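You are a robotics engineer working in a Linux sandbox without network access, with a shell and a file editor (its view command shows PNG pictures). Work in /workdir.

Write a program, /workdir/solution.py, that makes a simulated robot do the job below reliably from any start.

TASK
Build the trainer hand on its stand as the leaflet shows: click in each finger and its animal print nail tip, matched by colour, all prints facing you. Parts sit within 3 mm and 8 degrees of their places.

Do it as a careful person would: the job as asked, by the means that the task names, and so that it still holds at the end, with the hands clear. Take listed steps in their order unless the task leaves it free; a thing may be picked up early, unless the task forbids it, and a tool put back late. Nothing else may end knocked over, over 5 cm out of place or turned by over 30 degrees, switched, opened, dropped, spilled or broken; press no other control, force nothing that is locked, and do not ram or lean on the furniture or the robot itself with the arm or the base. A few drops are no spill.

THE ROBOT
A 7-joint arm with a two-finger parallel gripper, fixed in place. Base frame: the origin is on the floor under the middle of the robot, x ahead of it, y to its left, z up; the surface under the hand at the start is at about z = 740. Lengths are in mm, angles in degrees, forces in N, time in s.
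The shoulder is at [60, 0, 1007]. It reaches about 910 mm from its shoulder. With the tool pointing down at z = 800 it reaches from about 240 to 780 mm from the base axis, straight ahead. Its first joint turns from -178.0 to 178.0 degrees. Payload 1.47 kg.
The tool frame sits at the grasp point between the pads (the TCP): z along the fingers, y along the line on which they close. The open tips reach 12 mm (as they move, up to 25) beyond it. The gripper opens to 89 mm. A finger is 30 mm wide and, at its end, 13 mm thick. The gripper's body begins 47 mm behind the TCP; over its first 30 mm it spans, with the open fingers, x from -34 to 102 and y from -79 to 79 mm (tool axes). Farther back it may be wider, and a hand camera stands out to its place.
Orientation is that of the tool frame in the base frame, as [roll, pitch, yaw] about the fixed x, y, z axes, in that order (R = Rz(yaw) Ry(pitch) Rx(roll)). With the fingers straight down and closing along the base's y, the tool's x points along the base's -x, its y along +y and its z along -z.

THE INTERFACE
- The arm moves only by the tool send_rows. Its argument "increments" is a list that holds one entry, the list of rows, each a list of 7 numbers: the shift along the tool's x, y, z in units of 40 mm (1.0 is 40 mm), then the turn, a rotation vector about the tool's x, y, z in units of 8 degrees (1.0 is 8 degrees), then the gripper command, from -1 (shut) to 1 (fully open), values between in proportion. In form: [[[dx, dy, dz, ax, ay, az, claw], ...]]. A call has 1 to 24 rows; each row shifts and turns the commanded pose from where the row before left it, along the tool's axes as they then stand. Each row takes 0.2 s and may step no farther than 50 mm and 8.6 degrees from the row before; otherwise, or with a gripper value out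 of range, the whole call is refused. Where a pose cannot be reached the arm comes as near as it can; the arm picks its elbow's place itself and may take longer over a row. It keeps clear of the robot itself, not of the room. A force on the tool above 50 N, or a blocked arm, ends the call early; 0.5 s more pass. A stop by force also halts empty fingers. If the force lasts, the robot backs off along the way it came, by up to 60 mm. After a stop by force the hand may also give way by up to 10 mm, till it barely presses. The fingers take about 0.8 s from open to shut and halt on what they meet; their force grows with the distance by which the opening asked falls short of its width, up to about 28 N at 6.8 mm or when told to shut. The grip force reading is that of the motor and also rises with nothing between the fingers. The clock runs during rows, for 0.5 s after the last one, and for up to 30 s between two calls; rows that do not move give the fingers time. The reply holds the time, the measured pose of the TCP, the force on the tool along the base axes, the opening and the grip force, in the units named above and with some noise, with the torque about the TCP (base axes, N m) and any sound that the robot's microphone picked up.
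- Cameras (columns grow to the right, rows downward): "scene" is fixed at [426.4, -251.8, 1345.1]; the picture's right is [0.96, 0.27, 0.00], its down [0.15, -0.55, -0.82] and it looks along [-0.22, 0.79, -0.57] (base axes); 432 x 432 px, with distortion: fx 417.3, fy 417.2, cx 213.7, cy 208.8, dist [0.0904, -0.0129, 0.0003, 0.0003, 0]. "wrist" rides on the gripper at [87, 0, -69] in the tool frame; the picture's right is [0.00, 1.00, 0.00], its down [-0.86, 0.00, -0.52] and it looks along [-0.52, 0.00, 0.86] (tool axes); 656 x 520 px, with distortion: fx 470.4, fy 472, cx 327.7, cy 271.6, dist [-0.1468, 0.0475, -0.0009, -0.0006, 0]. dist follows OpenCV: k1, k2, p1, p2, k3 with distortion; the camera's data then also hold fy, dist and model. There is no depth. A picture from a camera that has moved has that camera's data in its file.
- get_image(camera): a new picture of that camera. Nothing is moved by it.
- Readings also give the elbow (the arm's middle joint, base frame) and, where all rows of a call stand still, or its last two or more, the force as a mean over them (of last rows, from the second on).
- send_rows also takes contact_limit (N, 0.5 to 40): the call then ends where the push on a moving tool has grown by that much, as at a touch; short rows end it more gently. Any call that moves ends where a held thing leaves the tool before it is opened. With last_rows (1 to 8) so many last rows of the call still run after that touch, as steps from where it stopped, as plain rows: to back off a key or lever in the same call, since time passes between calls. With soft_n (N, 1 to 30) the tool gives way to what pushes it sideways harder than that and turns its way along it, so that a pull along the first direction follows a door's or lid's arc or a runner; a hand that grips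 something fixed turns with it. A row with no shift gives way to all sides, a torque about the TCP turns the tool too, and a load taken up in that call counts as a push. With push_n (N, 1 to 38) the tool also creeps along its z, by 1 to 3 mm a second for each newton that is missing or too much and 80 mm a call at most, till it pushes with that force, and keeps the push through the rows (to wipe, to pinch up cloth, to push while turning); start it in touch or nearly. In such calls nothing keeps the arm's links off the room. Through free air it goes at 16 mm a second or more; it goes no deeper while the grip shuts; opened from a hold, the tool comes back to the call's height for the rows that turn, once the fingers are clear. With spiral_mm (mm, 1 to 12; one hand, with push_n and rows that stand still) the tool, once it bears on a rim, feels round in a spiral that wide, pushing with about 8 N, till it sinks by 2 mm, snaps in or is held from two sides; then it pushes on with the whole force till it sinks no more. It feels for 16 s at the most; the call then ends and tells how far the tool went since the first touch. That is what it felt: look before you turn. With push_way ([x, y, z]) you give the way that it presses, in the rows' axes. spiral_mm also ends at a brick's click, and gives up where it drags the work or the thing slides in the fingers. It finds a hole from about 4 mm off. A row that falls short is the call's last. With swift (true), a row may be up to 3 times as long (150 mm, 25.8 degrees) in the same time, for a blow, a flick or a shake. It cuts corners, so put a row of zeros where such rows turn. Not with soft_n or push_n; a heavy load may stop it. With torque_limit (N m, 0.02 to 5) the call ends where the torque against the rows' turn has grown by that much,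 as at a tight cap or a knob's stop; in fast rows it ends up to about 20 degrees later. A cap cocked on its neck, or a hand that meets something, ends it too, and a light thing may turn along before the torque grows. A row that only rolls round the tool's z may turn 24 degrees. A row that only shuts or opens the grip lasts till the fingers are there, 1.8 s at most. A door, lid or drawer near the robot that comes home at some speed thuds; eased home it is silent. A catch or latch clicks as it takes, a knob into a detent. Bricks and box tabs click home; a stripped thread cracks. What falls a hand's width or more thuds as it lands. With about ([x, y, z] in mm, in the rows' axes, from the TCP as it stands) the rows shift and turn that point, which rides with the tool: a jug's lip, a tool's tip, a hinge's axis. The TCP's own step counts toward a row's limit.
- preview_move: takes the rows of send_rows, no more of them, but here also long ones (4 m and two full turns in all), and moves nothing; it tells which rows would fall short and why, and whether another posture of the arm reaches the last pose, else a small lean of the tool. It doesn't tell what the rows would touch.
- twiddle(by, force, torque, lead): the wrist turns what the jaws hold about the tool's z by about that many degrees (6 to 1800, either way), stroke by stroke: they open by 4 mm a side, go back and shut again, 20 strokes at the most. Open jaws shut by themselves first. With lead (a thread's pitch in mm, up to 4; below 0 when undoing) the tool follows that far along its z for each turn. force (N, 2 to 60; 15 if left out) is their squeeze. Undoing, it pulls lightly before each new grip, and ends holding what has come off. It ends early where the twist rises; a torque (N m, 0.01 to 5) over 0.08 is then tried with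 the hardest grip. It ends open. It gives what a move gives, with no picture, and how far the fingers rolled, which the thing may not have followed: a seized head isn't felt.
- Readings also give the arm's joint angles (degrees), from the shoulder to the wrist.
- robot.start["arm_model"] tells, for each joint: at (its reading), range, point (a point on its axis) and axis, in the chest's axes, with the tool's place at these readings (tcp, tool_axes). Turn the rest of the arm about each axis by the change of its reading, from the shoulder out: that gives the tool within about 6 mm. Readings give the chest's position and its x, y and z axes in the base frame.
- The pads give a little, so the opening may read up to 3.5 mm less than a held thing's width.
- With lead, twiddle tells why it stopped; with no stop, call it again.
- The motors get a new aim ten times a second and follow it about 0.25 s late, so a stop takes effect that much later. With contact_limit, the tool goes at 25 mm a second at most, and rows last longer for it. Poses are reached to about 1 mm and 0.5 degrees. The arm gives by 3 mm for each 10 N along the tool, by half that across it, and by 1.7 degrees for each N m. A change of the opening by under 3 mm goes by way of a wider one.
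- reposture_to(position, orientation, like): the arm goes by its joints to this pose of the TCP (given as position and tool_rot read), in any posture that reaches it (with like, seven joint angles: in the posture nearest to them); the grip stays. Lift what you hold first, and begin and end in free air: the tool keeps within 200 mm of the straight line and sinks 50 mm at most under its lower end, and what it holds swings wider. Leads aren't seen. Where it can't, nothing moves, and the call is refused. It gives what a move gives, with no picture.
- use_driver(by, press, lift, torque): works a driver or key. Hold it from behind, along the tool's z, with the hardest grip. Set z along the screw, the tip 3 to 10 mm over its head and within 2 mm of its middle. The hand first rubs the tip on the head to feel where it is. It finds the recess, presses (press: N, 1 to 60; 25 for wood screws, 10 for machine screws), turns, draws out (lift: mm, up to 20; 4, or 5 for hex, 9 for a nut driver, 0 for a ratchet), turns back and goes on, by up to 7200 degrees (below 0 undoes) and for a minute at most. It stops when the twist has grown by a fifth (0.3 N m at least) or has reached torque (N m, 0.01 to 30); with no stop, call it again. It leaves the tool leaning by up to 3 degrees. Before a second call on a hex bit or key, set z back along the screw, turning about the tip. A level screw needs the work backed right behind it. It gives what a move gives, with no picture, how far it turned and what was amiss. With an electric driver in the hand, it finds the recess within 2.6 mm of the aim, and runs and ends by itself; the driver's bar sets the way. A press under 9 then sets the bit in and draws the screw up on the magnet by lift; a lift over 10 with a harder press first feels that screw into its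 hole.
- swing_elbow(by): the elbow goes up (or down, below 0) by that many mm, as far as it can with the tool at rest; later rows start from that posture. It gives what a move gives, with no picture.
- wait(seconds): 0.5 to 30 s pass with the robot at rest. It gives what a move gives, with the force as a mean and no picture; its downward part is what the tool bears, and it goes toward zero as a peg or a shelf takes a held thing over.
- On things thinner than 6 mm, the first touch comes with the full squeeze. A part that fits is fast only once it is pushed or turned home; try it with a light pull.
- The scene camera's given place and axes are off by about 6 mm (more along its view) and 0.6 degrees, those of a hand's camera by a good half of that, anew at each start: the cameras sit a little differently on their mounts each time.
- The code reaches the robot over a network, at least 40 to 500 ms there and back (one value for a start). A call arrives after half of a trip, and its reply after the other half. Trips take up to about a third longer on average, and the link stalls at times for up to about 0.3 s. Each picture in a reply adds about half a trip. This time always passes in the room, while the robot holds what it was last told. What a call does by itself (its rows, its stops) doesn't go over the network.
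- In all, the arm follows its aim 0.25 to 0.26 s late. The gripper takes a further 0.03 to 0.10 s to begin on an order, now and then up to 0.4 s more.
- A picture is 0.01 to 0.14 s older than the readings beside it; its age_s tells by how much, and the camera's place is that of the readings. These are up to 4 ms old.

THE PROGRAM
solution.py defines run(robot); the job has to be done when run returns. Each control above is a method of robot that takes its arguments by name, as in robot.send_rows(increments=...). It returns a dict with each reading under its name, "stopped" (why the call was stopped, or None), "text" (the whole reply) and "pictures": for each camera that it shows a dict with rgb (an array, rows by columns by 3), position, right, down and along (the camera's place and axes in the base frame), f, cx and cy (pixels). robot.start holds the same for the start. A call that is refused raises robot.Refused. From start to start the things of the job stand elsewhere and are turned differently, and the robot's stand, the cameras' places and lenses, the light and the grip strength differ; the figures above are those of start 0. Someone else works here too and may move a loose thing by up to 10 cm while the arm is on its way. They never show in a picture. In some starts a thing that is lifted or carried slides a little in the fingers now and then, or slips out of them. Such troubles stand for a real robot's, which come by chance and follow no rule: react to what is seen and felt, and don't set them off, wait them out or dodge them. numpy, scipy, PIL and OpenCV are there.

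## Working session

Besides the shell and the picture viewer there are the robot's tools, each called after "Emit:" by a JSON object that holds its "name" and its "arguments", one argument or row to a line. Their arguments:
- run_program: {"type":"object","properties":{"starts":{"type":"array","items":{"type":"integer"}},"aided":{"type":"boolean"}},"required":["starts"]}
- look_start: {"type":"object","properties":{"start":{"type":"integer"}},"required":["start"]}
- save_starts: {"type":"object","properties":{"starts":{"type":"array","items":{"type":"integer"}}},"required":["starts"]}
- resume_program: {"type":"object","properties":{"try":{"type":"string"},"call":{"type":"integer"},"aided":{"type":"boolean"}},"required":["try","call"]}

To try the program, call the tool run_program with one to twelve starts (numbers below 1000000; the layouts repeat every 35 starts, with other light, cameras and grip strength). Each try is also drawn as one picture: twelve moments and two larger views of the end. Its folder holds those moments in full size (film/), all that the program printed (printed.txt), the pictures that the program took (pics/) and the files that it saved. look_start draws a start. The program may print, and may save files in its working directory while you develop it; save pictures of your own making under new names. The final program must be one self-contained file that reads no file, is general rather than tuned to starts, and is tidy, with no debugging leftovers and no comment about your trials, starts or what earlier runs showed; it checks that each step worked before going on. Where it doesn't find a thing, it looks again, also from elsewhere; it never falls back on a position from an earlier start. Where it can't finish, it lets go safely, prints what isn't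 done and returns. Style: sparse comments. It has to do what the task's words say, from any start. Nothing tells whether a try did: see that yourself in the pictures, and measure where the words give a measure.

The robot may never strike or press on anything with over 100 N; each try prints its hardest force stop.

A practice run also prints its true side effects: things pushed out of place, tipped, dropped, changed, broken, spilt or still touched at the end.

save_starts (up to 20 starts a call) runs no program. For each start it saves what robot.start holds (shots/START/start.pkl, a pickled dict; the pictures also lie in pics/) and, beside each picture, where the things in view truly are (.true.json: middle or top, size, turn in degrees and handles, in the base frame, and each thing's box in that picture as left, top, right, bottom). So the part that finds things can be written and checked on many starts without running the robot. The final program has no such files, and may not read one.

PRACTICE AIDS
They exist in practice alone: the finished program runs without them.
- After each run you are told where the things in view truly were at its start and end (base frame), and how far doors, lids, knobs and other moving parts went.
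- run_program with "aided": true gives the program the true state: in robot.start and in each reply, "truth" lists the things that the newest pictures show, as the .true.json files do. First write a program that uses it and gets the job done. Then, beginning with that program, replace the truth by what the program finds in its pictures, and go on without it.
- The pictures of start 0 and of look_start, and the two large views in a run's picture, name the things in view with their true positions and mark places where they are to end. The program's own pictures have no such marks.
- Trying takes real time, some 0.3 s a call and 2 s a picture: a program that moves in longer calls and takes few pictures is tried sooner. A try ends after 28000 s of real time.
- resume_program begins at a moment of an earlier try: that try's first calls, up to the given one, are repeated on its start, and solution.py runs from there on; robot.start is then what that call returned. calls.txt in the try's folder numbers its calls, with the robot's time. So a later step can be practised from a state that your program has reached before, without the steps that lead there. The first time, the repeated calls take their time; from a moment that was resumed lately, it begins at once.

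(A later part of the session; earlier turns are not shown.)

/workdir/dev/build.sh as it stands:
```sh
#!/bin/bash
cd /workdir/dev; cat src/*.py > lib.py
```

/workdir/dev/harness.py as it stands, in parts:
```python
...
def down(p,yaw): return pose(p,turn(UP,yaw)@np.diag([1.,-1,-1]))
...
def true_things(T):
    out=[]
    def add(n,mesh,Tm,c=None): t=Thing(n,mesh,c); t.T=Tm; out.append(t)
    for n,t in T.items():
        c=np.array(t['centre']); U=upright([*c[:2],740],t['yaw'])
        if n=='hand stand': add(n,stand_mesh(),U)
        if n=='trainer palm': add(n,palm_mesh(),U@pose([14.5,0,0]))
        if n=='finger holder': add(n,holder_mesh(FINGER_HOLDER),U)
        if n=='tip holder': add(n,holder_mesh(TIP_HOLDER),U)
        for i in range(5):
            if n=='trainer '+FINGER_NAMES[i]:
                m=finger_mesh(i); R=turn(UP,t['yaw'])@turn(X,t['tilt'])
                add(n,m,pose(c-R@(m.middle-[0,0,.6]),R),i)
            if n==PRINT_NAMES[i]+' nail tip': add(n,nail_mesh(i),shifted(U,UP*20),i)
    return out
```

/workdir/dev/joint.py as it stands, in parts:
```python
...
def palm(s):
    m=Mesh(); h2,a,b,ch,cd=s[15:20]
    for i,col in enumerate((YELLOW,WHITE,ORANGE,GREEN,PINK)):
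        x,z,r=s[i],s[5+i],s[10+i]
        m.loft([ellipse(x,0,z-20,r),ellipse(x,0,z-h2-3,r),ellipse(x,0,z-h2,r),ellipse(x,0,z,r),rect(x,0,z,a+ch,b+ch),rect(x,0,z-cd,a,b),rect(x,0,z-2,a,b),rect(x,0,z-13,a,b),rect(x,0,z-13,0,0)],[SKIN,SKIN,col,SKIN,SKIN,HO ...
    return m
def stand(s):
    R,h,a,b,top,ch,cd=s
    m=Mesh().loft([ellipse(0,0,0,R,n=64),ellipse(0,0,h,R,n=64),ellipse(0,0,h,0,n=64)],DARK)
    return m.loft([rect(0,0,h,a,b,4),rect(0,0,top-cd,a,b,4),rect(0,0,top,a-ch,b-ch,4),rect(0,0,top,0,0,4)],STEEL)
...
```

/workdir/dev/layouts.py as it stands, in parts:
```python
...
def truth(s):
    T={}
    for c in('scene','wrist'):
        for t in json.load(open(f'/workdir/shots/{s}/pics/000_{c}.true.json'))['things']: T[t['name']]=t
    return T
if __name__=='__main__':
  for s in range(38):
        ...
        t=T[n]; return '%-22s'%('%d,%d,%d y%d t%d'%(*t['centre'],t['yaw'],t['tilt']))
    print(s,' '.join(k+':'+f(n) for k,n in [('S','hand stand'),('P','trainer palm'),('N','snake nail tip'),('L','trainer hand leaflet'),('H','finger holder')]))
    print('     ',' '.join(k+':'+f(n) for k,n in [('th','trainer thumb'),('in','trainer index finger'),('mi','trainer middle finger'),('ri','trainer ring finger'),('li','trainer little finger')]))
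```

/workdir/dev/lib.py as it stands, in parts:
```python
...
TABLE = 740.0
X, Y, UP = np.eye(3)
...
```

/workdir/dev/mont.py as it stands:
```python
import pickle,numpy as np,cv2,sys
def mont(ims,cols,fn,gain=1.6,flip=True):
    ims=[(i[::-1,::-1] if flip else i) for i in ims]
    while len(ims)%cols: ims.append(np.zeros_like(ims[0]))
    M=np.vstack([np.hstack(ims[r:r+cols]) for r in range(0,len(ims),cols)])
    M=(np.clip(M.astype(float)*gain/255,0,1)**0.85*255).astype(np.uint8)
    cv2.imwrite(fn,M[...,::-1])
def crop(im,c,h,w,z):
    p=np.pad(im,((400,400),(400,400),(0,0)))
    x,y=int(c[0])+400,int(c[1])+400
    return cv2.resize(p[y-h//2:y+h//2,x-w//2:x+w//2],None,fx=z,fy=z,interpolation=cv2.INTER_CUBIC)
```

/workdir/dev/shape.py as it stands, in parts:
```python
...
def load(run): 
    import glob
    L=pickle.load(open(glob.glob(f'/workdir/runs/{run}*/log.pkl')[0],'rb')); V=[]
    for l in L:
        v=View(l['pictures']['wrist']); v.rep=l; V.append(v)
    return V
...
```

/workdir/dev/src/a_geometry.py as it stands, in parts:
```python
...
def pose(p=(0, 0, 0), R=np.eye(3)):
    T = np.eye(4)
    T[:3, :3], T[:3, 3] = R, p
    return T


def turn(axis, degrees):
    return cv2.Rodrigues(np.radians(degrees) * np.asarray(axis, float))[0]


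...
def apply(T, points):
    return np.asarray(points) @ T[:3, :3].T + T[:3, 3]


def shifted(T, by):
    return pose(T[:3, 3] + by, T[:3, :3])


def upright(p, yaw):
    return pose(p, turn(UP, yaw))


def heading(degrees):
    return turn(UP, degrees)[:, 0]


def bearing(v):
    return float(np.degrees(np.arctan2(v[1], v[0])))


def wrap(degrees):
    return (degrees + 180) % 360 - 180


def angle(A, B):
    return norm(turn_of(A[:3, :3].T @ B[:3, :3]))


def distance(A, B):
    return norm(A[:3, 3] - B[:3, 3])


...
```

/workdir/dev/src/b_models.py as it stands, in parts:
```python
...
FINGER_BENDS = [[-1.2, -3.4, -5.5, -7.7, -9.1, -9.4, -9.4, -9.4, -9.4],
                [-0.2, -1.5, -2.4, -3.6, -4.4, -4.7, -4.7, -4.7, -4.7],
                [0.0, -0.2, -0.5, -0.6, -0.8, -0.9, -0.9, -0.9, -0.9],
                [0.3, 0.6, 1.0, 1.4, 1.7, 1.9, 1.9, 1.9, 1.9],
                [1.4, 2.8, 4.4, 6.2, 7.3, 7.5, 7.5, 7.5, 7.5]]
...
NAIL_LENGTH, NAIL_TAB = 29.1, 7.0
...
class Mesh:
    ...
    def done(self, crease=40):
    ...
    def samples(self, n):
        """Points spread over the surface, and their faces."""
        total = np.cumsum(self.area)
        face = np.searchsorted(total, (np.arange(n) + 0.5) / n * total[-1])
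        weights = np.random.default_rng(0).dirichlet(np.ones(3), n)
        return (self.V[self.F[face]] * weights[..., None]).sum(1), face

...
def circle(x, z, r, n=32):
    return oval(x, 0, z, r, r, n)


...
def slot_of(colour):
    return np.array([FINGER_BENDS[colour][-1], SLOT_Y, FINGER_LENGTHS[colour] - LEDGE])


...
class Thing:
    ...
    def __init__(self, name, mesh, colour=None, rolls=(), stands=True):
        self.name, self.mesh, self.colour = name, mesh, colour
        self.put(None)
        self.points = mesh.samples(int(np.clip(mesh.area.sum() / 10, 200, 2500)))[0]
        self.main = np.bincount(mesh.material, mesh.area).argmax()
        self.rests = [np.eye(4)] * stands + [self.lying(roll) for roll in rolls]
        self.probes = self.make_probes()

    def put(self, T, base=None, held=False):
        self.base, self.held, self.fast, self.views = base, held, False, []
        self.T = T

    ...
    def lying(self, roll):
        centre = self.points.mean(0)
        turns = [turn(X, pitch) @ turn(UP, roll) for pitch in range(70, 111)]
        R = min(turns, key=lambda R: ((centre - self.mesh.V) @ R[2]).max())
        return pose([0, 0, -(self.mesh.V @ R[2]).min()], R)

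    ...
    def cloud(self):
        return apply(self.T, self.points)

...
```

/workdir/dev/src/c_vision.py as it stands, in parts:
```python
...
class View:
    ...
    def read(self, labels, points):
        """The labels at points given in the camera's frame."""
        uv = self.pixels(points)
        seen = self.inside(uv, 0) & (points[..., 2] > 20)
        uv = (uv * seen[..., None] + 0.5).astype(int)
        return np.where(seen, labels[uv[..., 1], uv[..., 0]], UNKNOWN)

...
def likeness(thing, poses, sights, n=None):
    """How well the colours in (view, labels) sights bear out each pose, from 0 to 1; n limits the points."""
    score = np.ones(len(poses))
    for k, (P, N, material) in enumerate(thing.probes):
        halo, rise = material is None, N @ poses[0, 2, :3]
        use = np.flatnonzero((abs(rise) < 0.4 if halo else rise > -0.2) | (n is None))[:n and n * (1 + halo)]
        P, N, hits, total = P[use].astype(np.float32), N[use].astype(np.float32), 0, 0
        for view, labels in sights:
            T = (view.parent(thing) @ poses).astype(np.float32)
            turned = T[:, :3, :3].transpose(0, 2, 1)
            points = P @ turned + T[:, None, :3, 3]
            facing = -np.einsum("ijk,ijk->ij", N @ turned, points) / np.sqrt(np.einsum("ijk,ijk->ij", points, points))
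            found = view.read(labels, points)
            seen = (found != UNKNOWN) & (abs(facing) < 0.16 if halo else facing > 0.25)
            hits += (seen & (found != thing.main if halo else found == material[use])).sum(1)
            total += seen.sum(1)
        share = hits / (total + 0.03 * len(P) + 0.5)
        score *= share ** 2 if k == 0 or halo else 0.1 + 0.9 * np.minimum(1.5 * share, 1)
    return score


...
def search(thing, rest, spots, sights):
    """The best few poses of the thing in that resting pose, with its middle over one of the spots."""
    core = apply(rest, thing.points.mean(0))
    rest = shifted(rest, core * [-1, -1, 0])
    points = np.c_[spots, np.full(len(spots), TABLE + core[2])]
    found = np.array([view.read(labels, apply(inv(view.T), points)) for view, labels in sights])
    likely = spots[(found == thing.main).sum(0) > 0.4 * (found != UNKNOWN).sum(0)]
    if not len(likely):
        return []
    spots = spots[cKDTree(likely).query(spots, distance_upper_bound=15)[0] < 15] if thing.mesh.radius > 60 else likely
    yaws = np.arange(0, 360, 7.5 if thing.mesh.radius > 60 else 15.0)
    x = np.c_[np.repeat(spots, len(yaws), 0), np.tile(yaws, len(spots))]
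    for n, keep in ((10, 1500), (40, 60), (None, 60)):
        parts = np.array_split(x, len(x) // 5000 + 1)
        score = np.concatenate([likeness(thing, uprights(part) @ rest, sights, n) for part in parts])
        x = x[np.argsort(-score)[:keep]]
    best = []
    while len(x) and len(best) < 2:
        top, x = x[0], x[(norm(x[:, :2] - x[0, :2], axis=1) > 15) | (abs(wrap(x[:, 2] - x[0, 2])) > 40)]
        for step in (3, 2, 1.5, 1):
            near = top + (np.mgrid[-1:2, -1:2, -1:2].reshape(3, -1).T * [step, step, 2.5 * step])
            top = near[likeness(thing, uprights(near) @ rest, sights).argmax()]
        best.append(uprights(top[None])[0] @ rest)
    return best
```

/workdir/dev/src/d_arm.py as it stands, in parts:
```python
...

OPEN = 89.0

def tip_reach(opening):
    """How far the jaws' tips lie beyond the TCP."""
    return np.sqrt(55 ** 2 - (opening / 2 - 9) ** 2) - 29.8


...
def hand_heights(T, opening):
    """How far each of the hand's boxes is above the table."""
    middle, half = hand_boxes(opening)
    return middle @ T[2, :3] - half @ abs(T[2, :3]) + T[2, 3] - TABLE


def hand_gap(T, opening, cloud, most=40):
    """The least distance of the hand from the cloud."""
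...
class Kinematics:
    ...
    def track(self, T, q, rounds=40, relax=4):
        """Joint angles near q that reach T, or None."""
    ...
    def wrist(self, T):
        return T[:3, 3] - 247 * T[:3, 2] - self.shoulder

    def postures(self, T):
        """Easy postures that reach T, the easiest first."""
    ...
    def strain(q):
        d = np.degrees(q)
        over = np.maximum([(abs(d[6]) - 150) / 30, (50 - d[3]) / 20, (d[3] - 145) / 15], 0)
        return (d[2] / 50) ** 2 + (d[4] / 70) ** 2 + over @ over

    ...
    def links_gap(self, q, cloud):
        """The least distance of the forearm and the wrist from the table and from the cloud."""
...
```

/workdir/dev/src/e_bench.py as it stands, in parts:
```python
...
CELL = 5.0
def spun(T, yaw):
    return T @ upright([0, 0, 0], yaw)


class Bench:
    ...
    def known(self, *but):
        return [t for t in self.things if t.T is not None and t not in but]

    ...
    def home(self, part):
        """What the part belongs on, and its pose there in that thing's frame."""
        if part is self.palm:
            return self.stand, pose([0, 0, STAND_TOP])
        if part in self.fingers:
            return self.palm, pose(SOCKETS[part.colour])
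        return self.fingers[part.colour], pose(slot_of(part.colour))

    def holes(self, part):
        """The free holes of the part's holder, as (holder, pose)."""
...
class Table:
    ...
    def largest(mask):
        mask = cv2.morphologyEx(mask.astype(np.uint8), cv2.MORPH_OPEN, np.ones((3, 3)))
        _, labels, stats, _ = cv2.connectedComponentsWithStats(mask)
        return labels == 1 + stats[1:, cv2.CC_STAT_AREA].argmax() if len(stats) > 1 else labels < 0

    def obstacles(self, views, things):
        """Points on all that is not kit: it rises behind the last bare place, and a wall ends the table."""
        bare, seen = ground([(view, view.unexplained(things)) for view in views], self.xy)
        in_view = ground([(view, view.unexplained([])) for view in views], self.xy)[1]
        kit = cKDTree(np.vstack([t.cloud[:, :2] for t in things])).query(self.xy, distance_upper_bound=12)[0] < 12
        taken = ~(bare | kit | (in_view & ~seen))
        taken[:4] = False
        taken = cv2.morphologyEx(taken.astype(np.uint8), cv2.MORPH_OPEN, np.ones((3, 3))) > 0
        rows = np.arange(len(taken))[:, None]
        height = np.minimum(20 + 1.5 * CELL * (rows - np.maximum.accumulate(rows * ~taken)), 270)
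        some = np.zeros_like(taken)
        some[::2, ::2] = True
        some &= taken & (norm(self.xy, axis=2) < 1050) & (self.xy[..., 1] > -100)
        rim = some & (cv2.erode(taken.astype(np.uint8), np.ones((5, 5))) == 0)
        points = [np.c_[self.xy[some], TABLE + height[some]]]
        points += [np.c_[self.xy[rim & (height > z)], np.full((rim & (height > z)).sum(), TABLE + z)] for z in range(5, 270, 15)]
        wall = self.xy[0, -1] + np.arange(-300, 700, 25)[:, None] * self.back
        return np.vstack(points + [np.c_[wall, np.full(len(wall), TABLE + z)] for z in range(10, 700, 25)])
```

View /tmp/m.png

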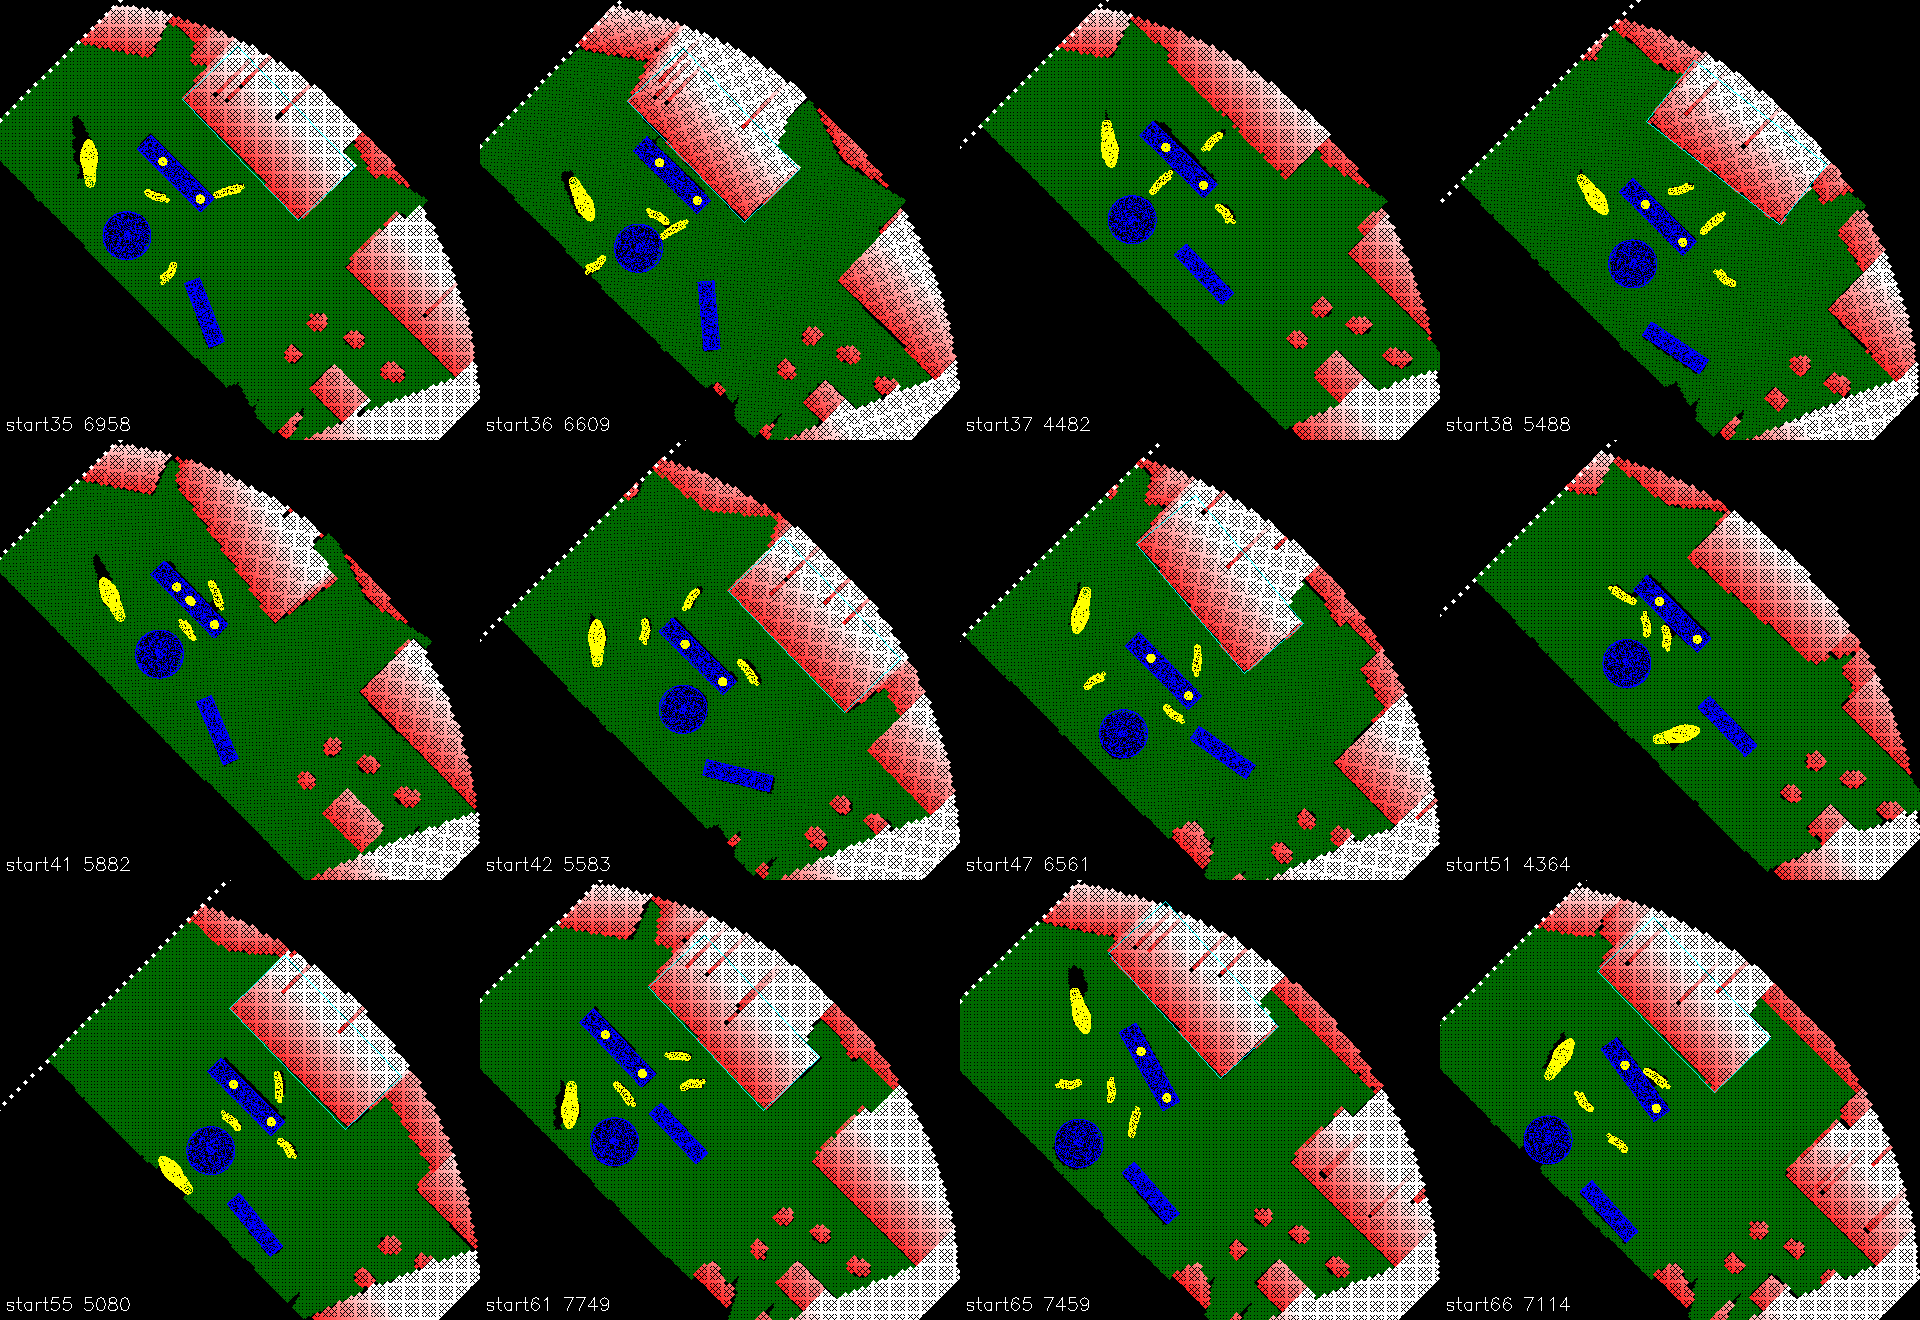

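```bash
cd /workdir/dev; python3 - <<'E'
def sub(fn,a,b):
    s=open(fn).read(); assert s.count(a)==1,(fn,a); open(fn,'w').write(s.replace(a,b))
sub('src/c_vision.py','''        share = hits / (total + 0.03 * len(P) + 0.5)''','''        share = (hits + 0.3 * bool(n)) / (total + 0.03 * len(P) + 0.5)''')
sub('src/c_vision.py','''((10, 1500), (40, 60), (None, 60))''','''((10, max(1500, len(x) // 8)), (40, 60), (None, 60))''')
sub('src/e_bench.py','''taken = ~(bare | kit |''','''taken = ~(self.largest(bare) | kit |''')
E
cat > src/f_plan.py <<'E'
# ---------------------------------------------------------------- grasps

HOVER, PLAY, REGRASP = 45.0, 3.5, 4.0


class Grasp:
    """The tool's pose T in the part's frame, and the part's width there."""

    def __init__(self, T, width, cost=0.0):
        self.T, self.width, self.cost = T, width, cost


def grasp_at(part, point, R, x, depth, cost):
    """The grasp with the tool's axes R that has the point at x across the jaws and at depth behind their tips."""
    P = (part.skin - point) @ R + [x, 0, -depth]
    y = P[(abs(P[:, 0]) < 15) & (abs(P[:, 2] + 20) < 20), 1]
    width = y.max() - y.min()
    return Grasp(pose(point + R @ [-x, y.min() + width / 2, depth - tip_reach(width)], R), width, cost)


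def leaning(azimuth, tilt):
    """The tool's axes when it closes along the azimuth and leans by tilt from pointing down."""
    return turn(UP, azimuth - 90) @ turn(Y, tilt) @ np.diag([1.0, -1, -1])


def from_the_side(part, point, azimuths, tilts, corners, cost=0.0):
    """Grasps for a lying part, each with the jaws' lowest corner one of the given depths below the point."""
    found = []
    for azimuth in azimuths:
        for tilt in np.r_[tilts, np.negative(tilts)]:
            sin, cos = abs(np.sin(np.radians(tilt))), np.cos(np.radians(tilt))
            for k, corner in enumerate(corners):
                x = -np.sign(tilt * cos) * max(15 - corner / (2 * abs(cos) + 1e-6), 0)
                depth = (corner - (15 - abs(x)) * abs(cos)) / sin
                found.append(grasp_at(part, point, leaning(azimuth, tilt), x, depth, cost + 0.7 * k))
    return found


def grasps_for(bench, part, rest):
    """Grasps from the top, and those that suit the pose which the part rests in."""
    level = bearing(rest[2]) + np.array([90, -90]) if rest[2, 2] < 0.9 else []
    if part is bench.palm:
        return [grasp_at(part, np.array([0, 0, 104]), leaning(azimuth, tilt), 0, 11, abs(tilt) / 20)
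                for azimuth in (90, 270) for tilt in (0, 15, -15, 30, -30)]
    if part in bench.nails:
        return [grasp_at(part, np.array([0, 0, NAIL_LENGTH]), leaning(azimuth, tilt), x, 0, abs(tilt) / 15 + abs(x) / 20)
                for azimuth in (90, 270) for tilt in (0, 12, -12) for x in (0, 5, -5)]
    tip = slot_of(part.colour) * [1, 0, 1]
    found = [grasp_at(part, tip, leaning(azimuth, tilt), 0, 11, abs(tilt) / 30 + (azimuth % 180 == 0))
             for azimuth in (0, 90, 180, 270) for tilt in (0, 15, -15, 30, -30)]
    found += from_the_side(part, tip, level, (28, 36, 45, 55), (7, 5.5, 4.5))
    for point in (tip, np.array([FINGER_BENDS[part.colour][2], 0, tip[2] / 3]), np.array([0, 0, -5])):
        found += from_the_side(part, point, level, (70, 90, 110), (7, 4.5), 0.5)
    return found


class Planner:
    """Finds the grasp and the place for a part's next move: home, or to where it can be gripped anew."""

    def __init__(self, bench, table, kin, part):
        self.bench, self.table, self.kin, self.part = bench, table, kin, part
        self.cloud = bench.cloud(part)

    def effort(self, T, grasp, least=1.5):
        """How awkward it is to hold the part at T by this grasp; infinite if that can't be done."""
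        tool = T @ grasp.T
        above = shifted(tool, UP * HOVER)
        heights = hand_heights(tool, grasp.width)
        if heights[:2].min() < least - 0.3 or heights[2:].min() < least + 3 or tool[2, 2] > -0.2:
            return np.inf
        if max(norm(self.kin.wrist(tool)), norm(self.kin.wrist(above))) > REACH:
            return np.inf
        near, gap = self.cloud[norm(self.cloud - tool[:3, 3], axis=1) < 260], 8
        for height in (0, 20, HOVER):
            gap = hand_gap(shifted(tool, UP * height), min(grasp.width + 2 * PLAY, OPEN), near, gap)
            if gap < least:
                return np.inf
        for q in self.kin.postures(tool):
            if self.kin.links_gap(q, self.cloud) > 8 and self.kin.track(above, q, 12, 1) is not None:
                return 0.4 * (8 - gap) + self.kin.strain(q)
        return np.inf

    def clearings(self, rest):
        """Poses on the bare table, well away from all else, in which the part rests as it does now."""
        table, part = self.table, self.part
        inland = cv2.distanceTransform(np.pad(table.bare, 1).astype(np.uint8), cv2.DIST_L2, 5)[1:-1, 1:-1] * CELL
        xy = table.xy[inland > part.mesh.radius + 10]
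        room = cKDTree(self.cloud[:, :2]).query(xy)[0] - part.mesh.radius
        merit = np.minimum(room, 60) - 0.2 * abs(norm(xy - self.kin.shoulder[:2], axis=1) - 470) - 1e3 * (room < 15)
        merit -= 0.03 * norm(xy - self.bench.stand.T[:2, 3], axis=1)
        rest = shifted(rest, -apply(rest, part.mesh.middle) * [1, 1, 0] - UP * apply(rest, part.mesh.V)[:, 2].min())
        poses = []
        while len(poses) < 24 and merit.max(initial=-1e3) > -500:
            spot = xy[merit.argmax()]
            merit[norm(xy - spot, axis=1) < 100] = -1e3
            poses += [upright([*spot, TABLE], yaw) @ rest for yaw in range(0, 360, 45)]
        return [(None, T) for T in poses]

    def plan(self, goal, rest, held=None):
        """The (grasp, base, pose) to go on with, or None. The part lies at rest, or lay there and is held."""
        bench, part = self.bench, self.part
        grasps = [held] * bool(held) + grasps_for(bench, part, rest)
        cost = np.array([grasp.cost for grasp in grasps])

        def efforts(T, wanted):
            return np.array([self.effort(T, g, 0.5 if g is held else 1.5) if ok else np.inf
                             for g, ok in zip(grasps, wanted)])

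        first = np.r_[0, cost[1:] + np.inf] if held else efforts(rest, cost < np.inf) + cost
        places, table = [goal], [efforts(goal[1], cost < np.inf)]
        if (first + table[0]).min() - first.min() > REGRASP and first.min() < np.inf:
            extra = [(holder, spun(T, yaw)) for holder, T in bench.holes(part) for yaw in (0, 180)]
            extra += self.clearings(rest) if rest[2, 2] < 0.9 or part is bench.palm else []
            extra = [place for place in extra if held or distance(place[1], rest) > 10 or angle(place[1], rest) > 20]
            places += extra
            table += [efforts(T, cost < np.inf) for _, T in extra]
        table, to_go = np.array(table), np.r_[0, np.full(len(places) - 1, np.inf)]
        for _ in range(2):
            onward = (table + to_go[:, None]).min(0)
            to_go[1:] = (table[1:] + cost + onward).min(1) + REGRASP
        total = first + table + to_go[:, None]
        place, grasp = np.unravel_index(total.argmin(), total.shape)
        return (grasps[grasp], *places[place]) if total.min() < np.inf else None


E
python3 - <<'E'
def sub(fn,a,b):
    s=open(fn).read(); assert s.count(a)==1,(fn,a); open(fn,'w').write(s.replace(a,b))
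sub('/workdir/dev/src/d_arm.py','OPEN = 89.0','OPEN, REACH = 89.0, 722.0')
sub('/workdir/dev/src/d_arm.py','> 722:','> REACH:')
sub('/workdir/dev/src/b_models.py','''        self.main = np''','''        self.skin = np.vstack([mesh.V, mesh.samples(5000)[0]])
        self.main = np''')
sub('/workdir/dev/src/f_plan.py','''np.array([0, 0, NAIL_LENGTH]), leaning(azimuth, tilt), x, 0,''','''UP * (NAIL_LENGTH - 4), leaning(azimuth, tilt), x, 5,''')
E
./build.sh
cat > simplan.py <<'E'
from harness import *
from layouts import truth
import json
class FakeTable: pass
def bench_for(s):
    T={}
    for k in (s,s+35):
        try: T={**truth(k),**T}
        except Exception: pass
    B=Bench(); mi,ri=T['trainer middle finger'],T['trainer ring finger']
    U=lambda t:upright([*t['centre'][:2],740],t['yaw'])
    B.stand.put(U(T['hand stand'])); B.tip_holder.put(U(T['snake nail tip'])); B.finger_holder.put(U(mi)@pose([44.5,0,0]))
    if 'trainer palm' in T: B.palm.put(U(T['trainer palm'])@pose([14.5,0,0]))
    for i,f in enumerate(B.fingers):
        t=T['trainer '+f.name]
        if t['tilt']<30: f.put(B.finger_holder.T@pose([44.5*[-2,1,-1,2,0][i],0,20]),B.finger_holder)
        else:
            r=f.lying(0 if t['tilt']>80 else 60); A=upright([0,0,740],t['yaw'])@r; f.put(shifted(A,(np.array(t['centre'])-apply(A,f.mesh.middle))*[1,1,0]))
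    for i,n in enumerate(B.nails): n.put(B.tip_holder.T@pose([35.5*[1,-2,2,0,-1][i],0,20]),B.tip_holder)
    tab=FakeTable(); tab.yaw=-45; back,left=heading(45)[:2],heading(135)[:2]
    d,sd=np.mgrid[372:1000:5,-300:560:5]; tab.xy=d[...,None]*back+sd[...,None]*left; tab.bare=np.ones(d.shape,bool)
    t=T.get('trainer hand leaflet')
    if t is None:
        far=max((x.cloud[:,:2]@back).max() for x in B.known()); t=dict(centre=[*(back*(far+25+96)+left*(B.finger_holder.T[:2,3]@left)),873],yaw=-45,size=[420,193,265],tilt=0)
    g=np.mgrid[-210:211:10,0:194:10].reshape(2,-1).T
    B.room=apply(upright([*t['centre'][:2],740],t['yaw']),np.c_[g[:,0],g[:,1]-96,np.minimum(20+1.5*g[:,1],270)])
    return B,tab
if __name__=='__main__':
  for s in map(int,sys.argv[1:]):
    B,tab=bench_for(s); kin=Kinematics(pickle.load(open(f'/workdir/shots/{s}/start.pkl','rb')))
    face=(tab.yaw+bearing(B.stand.T[:,3])-90)/2; out=[]; t0=time.time()
    order=[B.palm]+[B.fingers[c] for c in (0,1,4,3,2)]+[B.nails[c] for c in (0,4,1,3,2)]
    for p in order:
        base,seat=B.home(p)
        if p is B.palm and abs(wrap(bearing(base.T[:,0])-face))>90: seat=spun(seat,180)
        txt=''
        for k in range(4):
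            if p.T is None: break
            P=Planner(B,tab,kin,p); r=P.plan((base,base.T@seat),p.T)
            if r is None: txt+='FAIL'; break
            g,b,T=r; tilt=np.degrees(np.arccos(-g.T[2,2]))
            txt+='%s%d/%.0f'%('.' if b is base else 'H' if b else 'S',round(tilt),g.cost+P.effort(p.T,g)+P.effort(T,g))+' '; p.put(T,b)
            if b is base: break
        if p is B.palm: B.stand.put(upright(B.stand.T[:3,3],face)); seat=B.home(p)[1]
        p.put(base.T@seat,base); out.append('%s:%s'%(p.name[:2],txt))
    print(s,' '.join(out),'%.0fs'%(time.time()-t0),flush=True)
E
(/tmp/py simplan.py $(seq 0 17) > /tmp/o1.txt 2>&1 & /tmp/py simplan.py $(seq 18 34) > /tmp/o2.txt 2>&1; wait); cat /tmp/o1.txt /tmp/o2.txt
```

```text
0 pa:.0/0  th:.45/3  in:S70/1 .36/0  li:.45/0  ri:.0/0  mi:.0/0  le:.0/2  ch:.0/2  ze:.0/2  sn:.0/2  ti:.0/2  17s
1 pa:.0/0  th:S90/1 .36/2  in:S90/1 .45/0  li:.45/3  ri:.0/0  mi:.0/0  le:.0/2  ch:.0/2  ze:.0/2  sn:.0/2  ti:.0/2  26s
/workdir/dev/lib.py:1154: RuntimeWarning: invalid value encountered in scalar subtract
  if (first + table[0]).min() - first.min() > REGRASP and first.min() < np.inf:
2 pa:.0/0  th:FAIL in:S90/1 H28/0 .15/1  li:FAIL ri:.0/0  mi:.30/2  le:.0/2  ch:.0/2  ze:.0/2  sn:.0/2  ti:.0/2  32s
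3 pa:.0/0  th:S90/1 .36/3  in:S70/1 .36/0  li:S90/1 .45/0  ri:.0/0  mi:.0/0  le:.0/2  ch:.0/2  ze:.0/2  sn:.0/2  ti:.0/2  37s
4 pa:.0/0  th:FAIL in:S110/1 H36/2 .15/1  li:FAIL ri:.0/0  mi:.0/0  le:.0/2  ch:.0/2  ze:.0/2  sn:.0/2  ti:.0/2  30s
5 pa:.0/0  th:S90/1 .36/2  in:.0/0  li:FAIL ri:.0/0  mi:.0/0  le:.0/2  ch:.0/2  ze:.12/3  sn:.0/2  ti:.0/2  16s
6 pa:.0/0  th:FAIL in:FAIL li:.0/0  ri:.0/0  mi:.15/1  le:.0/2  ch:.0/2  ze:.0/2  sn:.0/2  ti:.0/2  3s
7 pa:.0/0  th:S90/1 .36/3  in:S90/1 .36/0  li:S90/1 .36/0  ri:.0/0  mi:.0/0  le:.0/2  ch:.0/2  ze:.0/2  sn:.0/2  ti:.0/2  39s
8 pa:.0/0  th:.36/4  in:S90/1 .45/0  li:S70/1 .55/0  ri:.0/0  mi:.0/0  le:.0/2  ch:.0/2  ze:.0/2  sn:.0/2  ti:.0/2  31s
9 pa:.0/0  th:.55/5  in:FAIL li:S90/1 .55/0  ri:.0/0  mi:.0/0  le:.0/2  ch:.0/2  ze:.0/2  sn:.0/2  ti:.0/2  30s
10 pa:.0/0  th:S90/1 .36/3  in:S110/1 .55/0  li:.55/0  ri:.0/0  mi:.0/0  le:.0/2  ch:.0/2  ze:.0/2  sn:.0/2  ti:.0/2  28s
11 pa:.0/0  th:S90/1 .36/2  in:S90/1 .36/0  li:S55/0 .36/0  ri:.0/0  mi:.0/0  le:.0/2  ch:.0/2  ze:.0/2  sn:.0/2  ti:.0/2  39s
12 pa:.0/0  th:.55/6  in:S90/1 .55/0  li:S110/2 .55/0  ri:.0/0  mi:.0/0  le:.0/2  ch:.0/2  ze:.0/2  sn:.0/2  ti:.0/2  38s
13 pa:.0/0  th:S110/1 .36/2  in:S90/1 .55/0  li:FAIL ri:.0/0  mi:.0/0  le:.0/2  ch:.0/2  ze:.0/2  sn:.0/2  ti:.0/2  29s
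14 pa:.0/0  th:.36/4  in:.0/0  li:.36/1  ri:.0/0  mi:.0/0  le:.0/2  ch:.0/2  ze:.0/2  sn:.0/2  ti:.0/2  4s
15 pa:.0/0  th:FAIL in:FAIL li:FAIL ri:.0/0  mi:.0/0  le:.0/2  ch:.0/2  ze:.0/2  sn:.0/2  ti:.0/2  13s
16 pa:.0/0  th:FAIL in:FAIL li:FAIL ri:.0/0  mi:.15/1  le:.0/2  ch:.0/2  ze:.0/2  sn:.0/2  ti:.0/2  30s
17 pa:.0/0  th:.36/3  in:S90/1 .55/0  li:FAIL ri:.0/0  mi:.0/0  le:.0/3  ch:.0/2  ze:.12/4  sn:.0/3  ti:.0/3  17s
/workdir/dev/lib.py:1154: RuntimeWarning: invalid value encountered in scalar subtract
  if (first + table[0]).min() - first.min() > REGRASP and first.min() < np.inf:
18 pa: th:FAIL in:FAIL li:S70/1 .28/0  ri:.0/0  mi:.0/0  le:.0/2  ch:.0/2  ze:.0/2  sn:.0/2  ti:.0/2  23s
19 pa:.0/0  th:.36/2  in:S90/1 .45/0  li:FAIL ri:.0/0  mi:.0/0  le:.0/2  ch:.0/2  ze:.0/2  sn:.0/2  ti:.0/2  16s
20 pa:.0/0  th:S90/1 .36/3  in:S110/1 .36/0  li:S70/3 .36/0  ri:.0/0  mi:.0/0  le:.0/2  ch:.0/2  ze:.0/2  sn:.0/2  ti:.0/2  36s
21 pa:.0/0  th:S90/1 .36/2  in:FAIL li:S110/1 .36/0  ri:.0/0  mi:.0/0  le:.0/2  ch:.0/2  ze:.0/2  sn:.0/2  ti:.0/2  25s
22 pa:.0/0  th:S90/1 .36/2  in:S90/1 .55/0  li:.55/1  ri:.0/0  mi:.0/0  le:.0/2  ch:.0/2  ze:.0/2  sn:.0/2  ti:.0/2  31s
23 pa:.0/0  th:FAIL in:FAIL li:S110/1 .36/0  ri:.0/0  mi:.0/0  le:.0/2  ch:.0/2  ze:.0/2  sn:.0/2  ti:.0/2  19s
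24 pa:.0/0  th:S110/1 .36/2  in:FAIL li:S90/1 .45/0  ri:.0/0  mi:.0/0  le:.0/2  ch:.0/2  ze:.0/2  sn:.0/2  ti:.0/2  28s
25 pa: th:S90/1 .36/2  in:FAIL li:S90/1 .45/0  ri:.0/0  mi:.0/0  le:.0/2  ch:.0/2  ze:.0/2  sn:.0/2  ti:.0/2  27s
26 pa:.0/0  th:.55/6  in:.55/1  li:S90/1 .55/0  ri:.0/0  mi:.0/0  le:.0/2  ch:.0/2  ze:.0/2  sn:.0/2  ti:.0/2  31s
27 pa:.0/0  th:S90/1 .36/2  in:S90/1 .45/0  li:S70/1 .36/0  ri:.0/0  mi:.0/0  le:.0/2  ch:.0/2  ze:.0/2  sn:.0/2  ti:.0/2  38s
28 pa: th:FAIL in:S90/1 .28/0  li:S90/1 .36/0  ri:.0/0  mi:.0/0  le:.0/2  ch:.0/2  ze:.0/2  sn:.0/2  ti:.0/2  30s
29 pa:.0/0  th:FAIL in:S90/1 H28/2 .15/1  li:FAIL ri:.0/0  mi:.15/1  le:.0/2  ch:.0/2  ze:.0/2  sn:.0/2  ti:.0/2  30s
30 pa:.15/1  th:.55/4  in:.70/2  li:.70/1  ri:.0/0  mi:.0/0  le:.0/2  ch:.0/2  ze:.0/2  sn:.0/2  ti:.0/2  14s
31 pa:.0/0  th:.45/3  in:FAIL li:.55/1  ri:.0/0  mi:.0/0  le:.12/4  ch:.12/4  ze:.0/3  sn:.12/4  ti:.12/4  5s
32 pa:.0/0  th:S90/1 H36/2 .0/0  in:S110/2 .28/0  li:.36/3  ri:.0/0  mi:.15/1  le:.0/2  ch:.0/2  ze:.0/2  sn:.0/2  ti:.0/2  32s
33 pa:.0/0  th:S90/1 .36/3  in:.55/1  li:.55/1  ri:.0/0  mi:.0/0  le:.0/2  ch:.0/2  ze:.0/2  sn:.0/2  ti:.0/2  14s
34 pa:.0/0  th:S70/1 .36/2  in:FAIL li:.0/0  ri:.0/0  mi:.0/0  le:.0/2  ch:.0/2  ze:.0/2  sn:.0/2  ti:.0/2  14s
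```

```bash
cd /workdir/dev; cat > /tmp/d3.py <<'E'
from simplan import *
cases=[(2,0),(2,4),(4,0),(4,4),(5,4),(6,0),(6,1),(9,1),(13,4),(15,0),(15,1),(15,4),(16,0),(16,1),(16,4),(17,4),(18,0),(18,1),(19,4),(21,1),(23,0),(23,1),(24,1),(25,1),(28,0),(29,0),(29,4),(31,1),(34,1)]
from mont import *
ims=[]
for s,c in cases:
    B,tab=bench_for(s); kin=Kinematics(pickle.load(open(f'/workdir/shots/{s}/start.pkl','rb')))
    face=(tab.yaw+bearing(B.stand.T[:,3])-90)/2; B.stand.put(upright(B.stand.T[:3,3],face)); B.palm.put(B.stand.T@pose([0,0,18]),B.stand)
    for k in (0,1,4):
        if k==c: break
        B.fingers[k].put(B.palm.T@pose(SOCKETS[k]),B.palm)
    p=B.fingers[c]; P=Planner(B,tab,kin,p); G=grasps_for(B,p,p.T)
    n=sum(P.effort(p.T,g)<99 for g in G); ng=[round(np.degrees(np.arccos(-g.T[2,2]))) for g in G[20:] if P.effort(B.palm.T@pose(SOCKETS[c]),g)<99]
    P.cloud=P.cloud[:1]; n0=sum(P.effort(p.T,g)<99 for g in G)
    d=p.middle-kin.shoulder
    txt='%d %s r%d a%d'%(s,p.name[:2],norm(d[:2]),wrap(bearing(p.T[:,2])-bearing(d)))
    print(txt,'pick',n,'free',n0,'goal',set(ng),'stand r%d'%norm((B.stand.T[:3,3]-kin.shoulder)[:2]))
    im=np.zeros((240,240,3),np.uint8); R=turn(UP,90-bearing(d))
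    for cl,col in [(B.room,(90,90,90))]+[(t.cloud,(255,0,0) if t is p else (0,0,255) if t.main==DARK else (255,255,0)) for t in B.known()]:
        q=((cl-p.middle)@R.T)[:,:2]*[1,-1]+120
        for x in q: cv2.circle(im,(int(x[0]),int(x[1])),1,col,-1)
    cv2.putText(im,txt,(3,15),0,.5,(255,255,255)); cv2.rectangle(im,(0,0),(239,239),(255,255,255)); ims.append(im)
mont(ims,8,'/tmp/m.png',1,False)
E
/tmp/py /tmp/d3.py
```

```text
2 th r683 a97 pick 28 free 42 goal {28, 45, 36, 55} stand r545
2 li r812 a-26 pick 0 free 0 goal {36, 70, 45, 55, 28} stand r545
4 th r806 a-118 pick 0 free 0 goal {28, 45, 36, 55} stand r541
4 li r757 a-151 pick 0 free 25 goal {36, 70, 45, 55, 28} stand r541
5 li r671 a-131 pick 0 free 39 goal {36, 70, 45, 55, 28} stand r385
6 th r630 a-52 pick 0 free 36 goal {36, 70, 45, 55, 28} stand r546
6 in r737 a53 pick 0 free 12 goal {36, 70, 45, 55, 28} stand r546
9 in r576 a77 pick 0 free 47 goal {28, 45, 36, 55} stand r429
13 li r639 a70 pick 0 free 38 goal {36, 70, 45, 55, 28} stand r363
15 th r774 a30 pick 4 free 4 goal {28, 45, 36, 55} stand r533
15 in r775 a62 pick 0 free 0 goal {36, 70, 45, 55, 28} stand r533
15 li r816 a90 pick 0 free 0 goal {36, 70, 45, 55, 28} stand r533
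16 th r657 a51 pick 8 free 26 goal {28, 45, 36, 55} stand r554
16 in r706 a-94 pick 16 free 37 goal {36, 70, 45, 55, 28} stand r554
16 li r662 a-156 pick 1 free 37 goal {36, 70, 45, 55, 28} stand r554
17 li r647 a50 pick 0 free 30 goal {36, 70, 45, 55, 28} stand r400
18 th r649 a-16 pick 22 free 22 goal {28, 45, 36, 55} stand r542
18 in r762 a64 pick 0 free 0 goal {36, 70, 45, 55, 28} stand r542
19 li r660 a69 pick 0 free 32 goal {28, 45, 36} stand r453
21 in r762 a88 pick 0 free 0 goal {70, 28, 45, 36} stand r485
23 th r811 a47 pick 0 free 0 goal {28, 45, 36, 55} stand r510
23 in r795 a-92 pick 0 free 0 goal {70, 28, 45, 36} stand r510
24 in r772 a-93 pick 0 free 0 goal {28, 45, 36} stand r466
25 in r737 a-95 pick 0 free 0 goal {28, 45, 36} stand r459
28 th r654 a-117 pick 0 free 42 goal {28, 45, 36, 55} stand r507
29 th r472 a100 pick 26 free 42 goal {28, 45, 36, 55} stand r536
29 li r789 a-163 pick 0 free 23 goal {36, 70, 45, 55, 28} stand r536
31 in r642 a88 pick 0 free 47 goal {36, 70, 45, 55, 28} stand r403
34 in r777 a-96 pick 0 free 0 goal {36, 70, 45, 55, 28} stand r493
```

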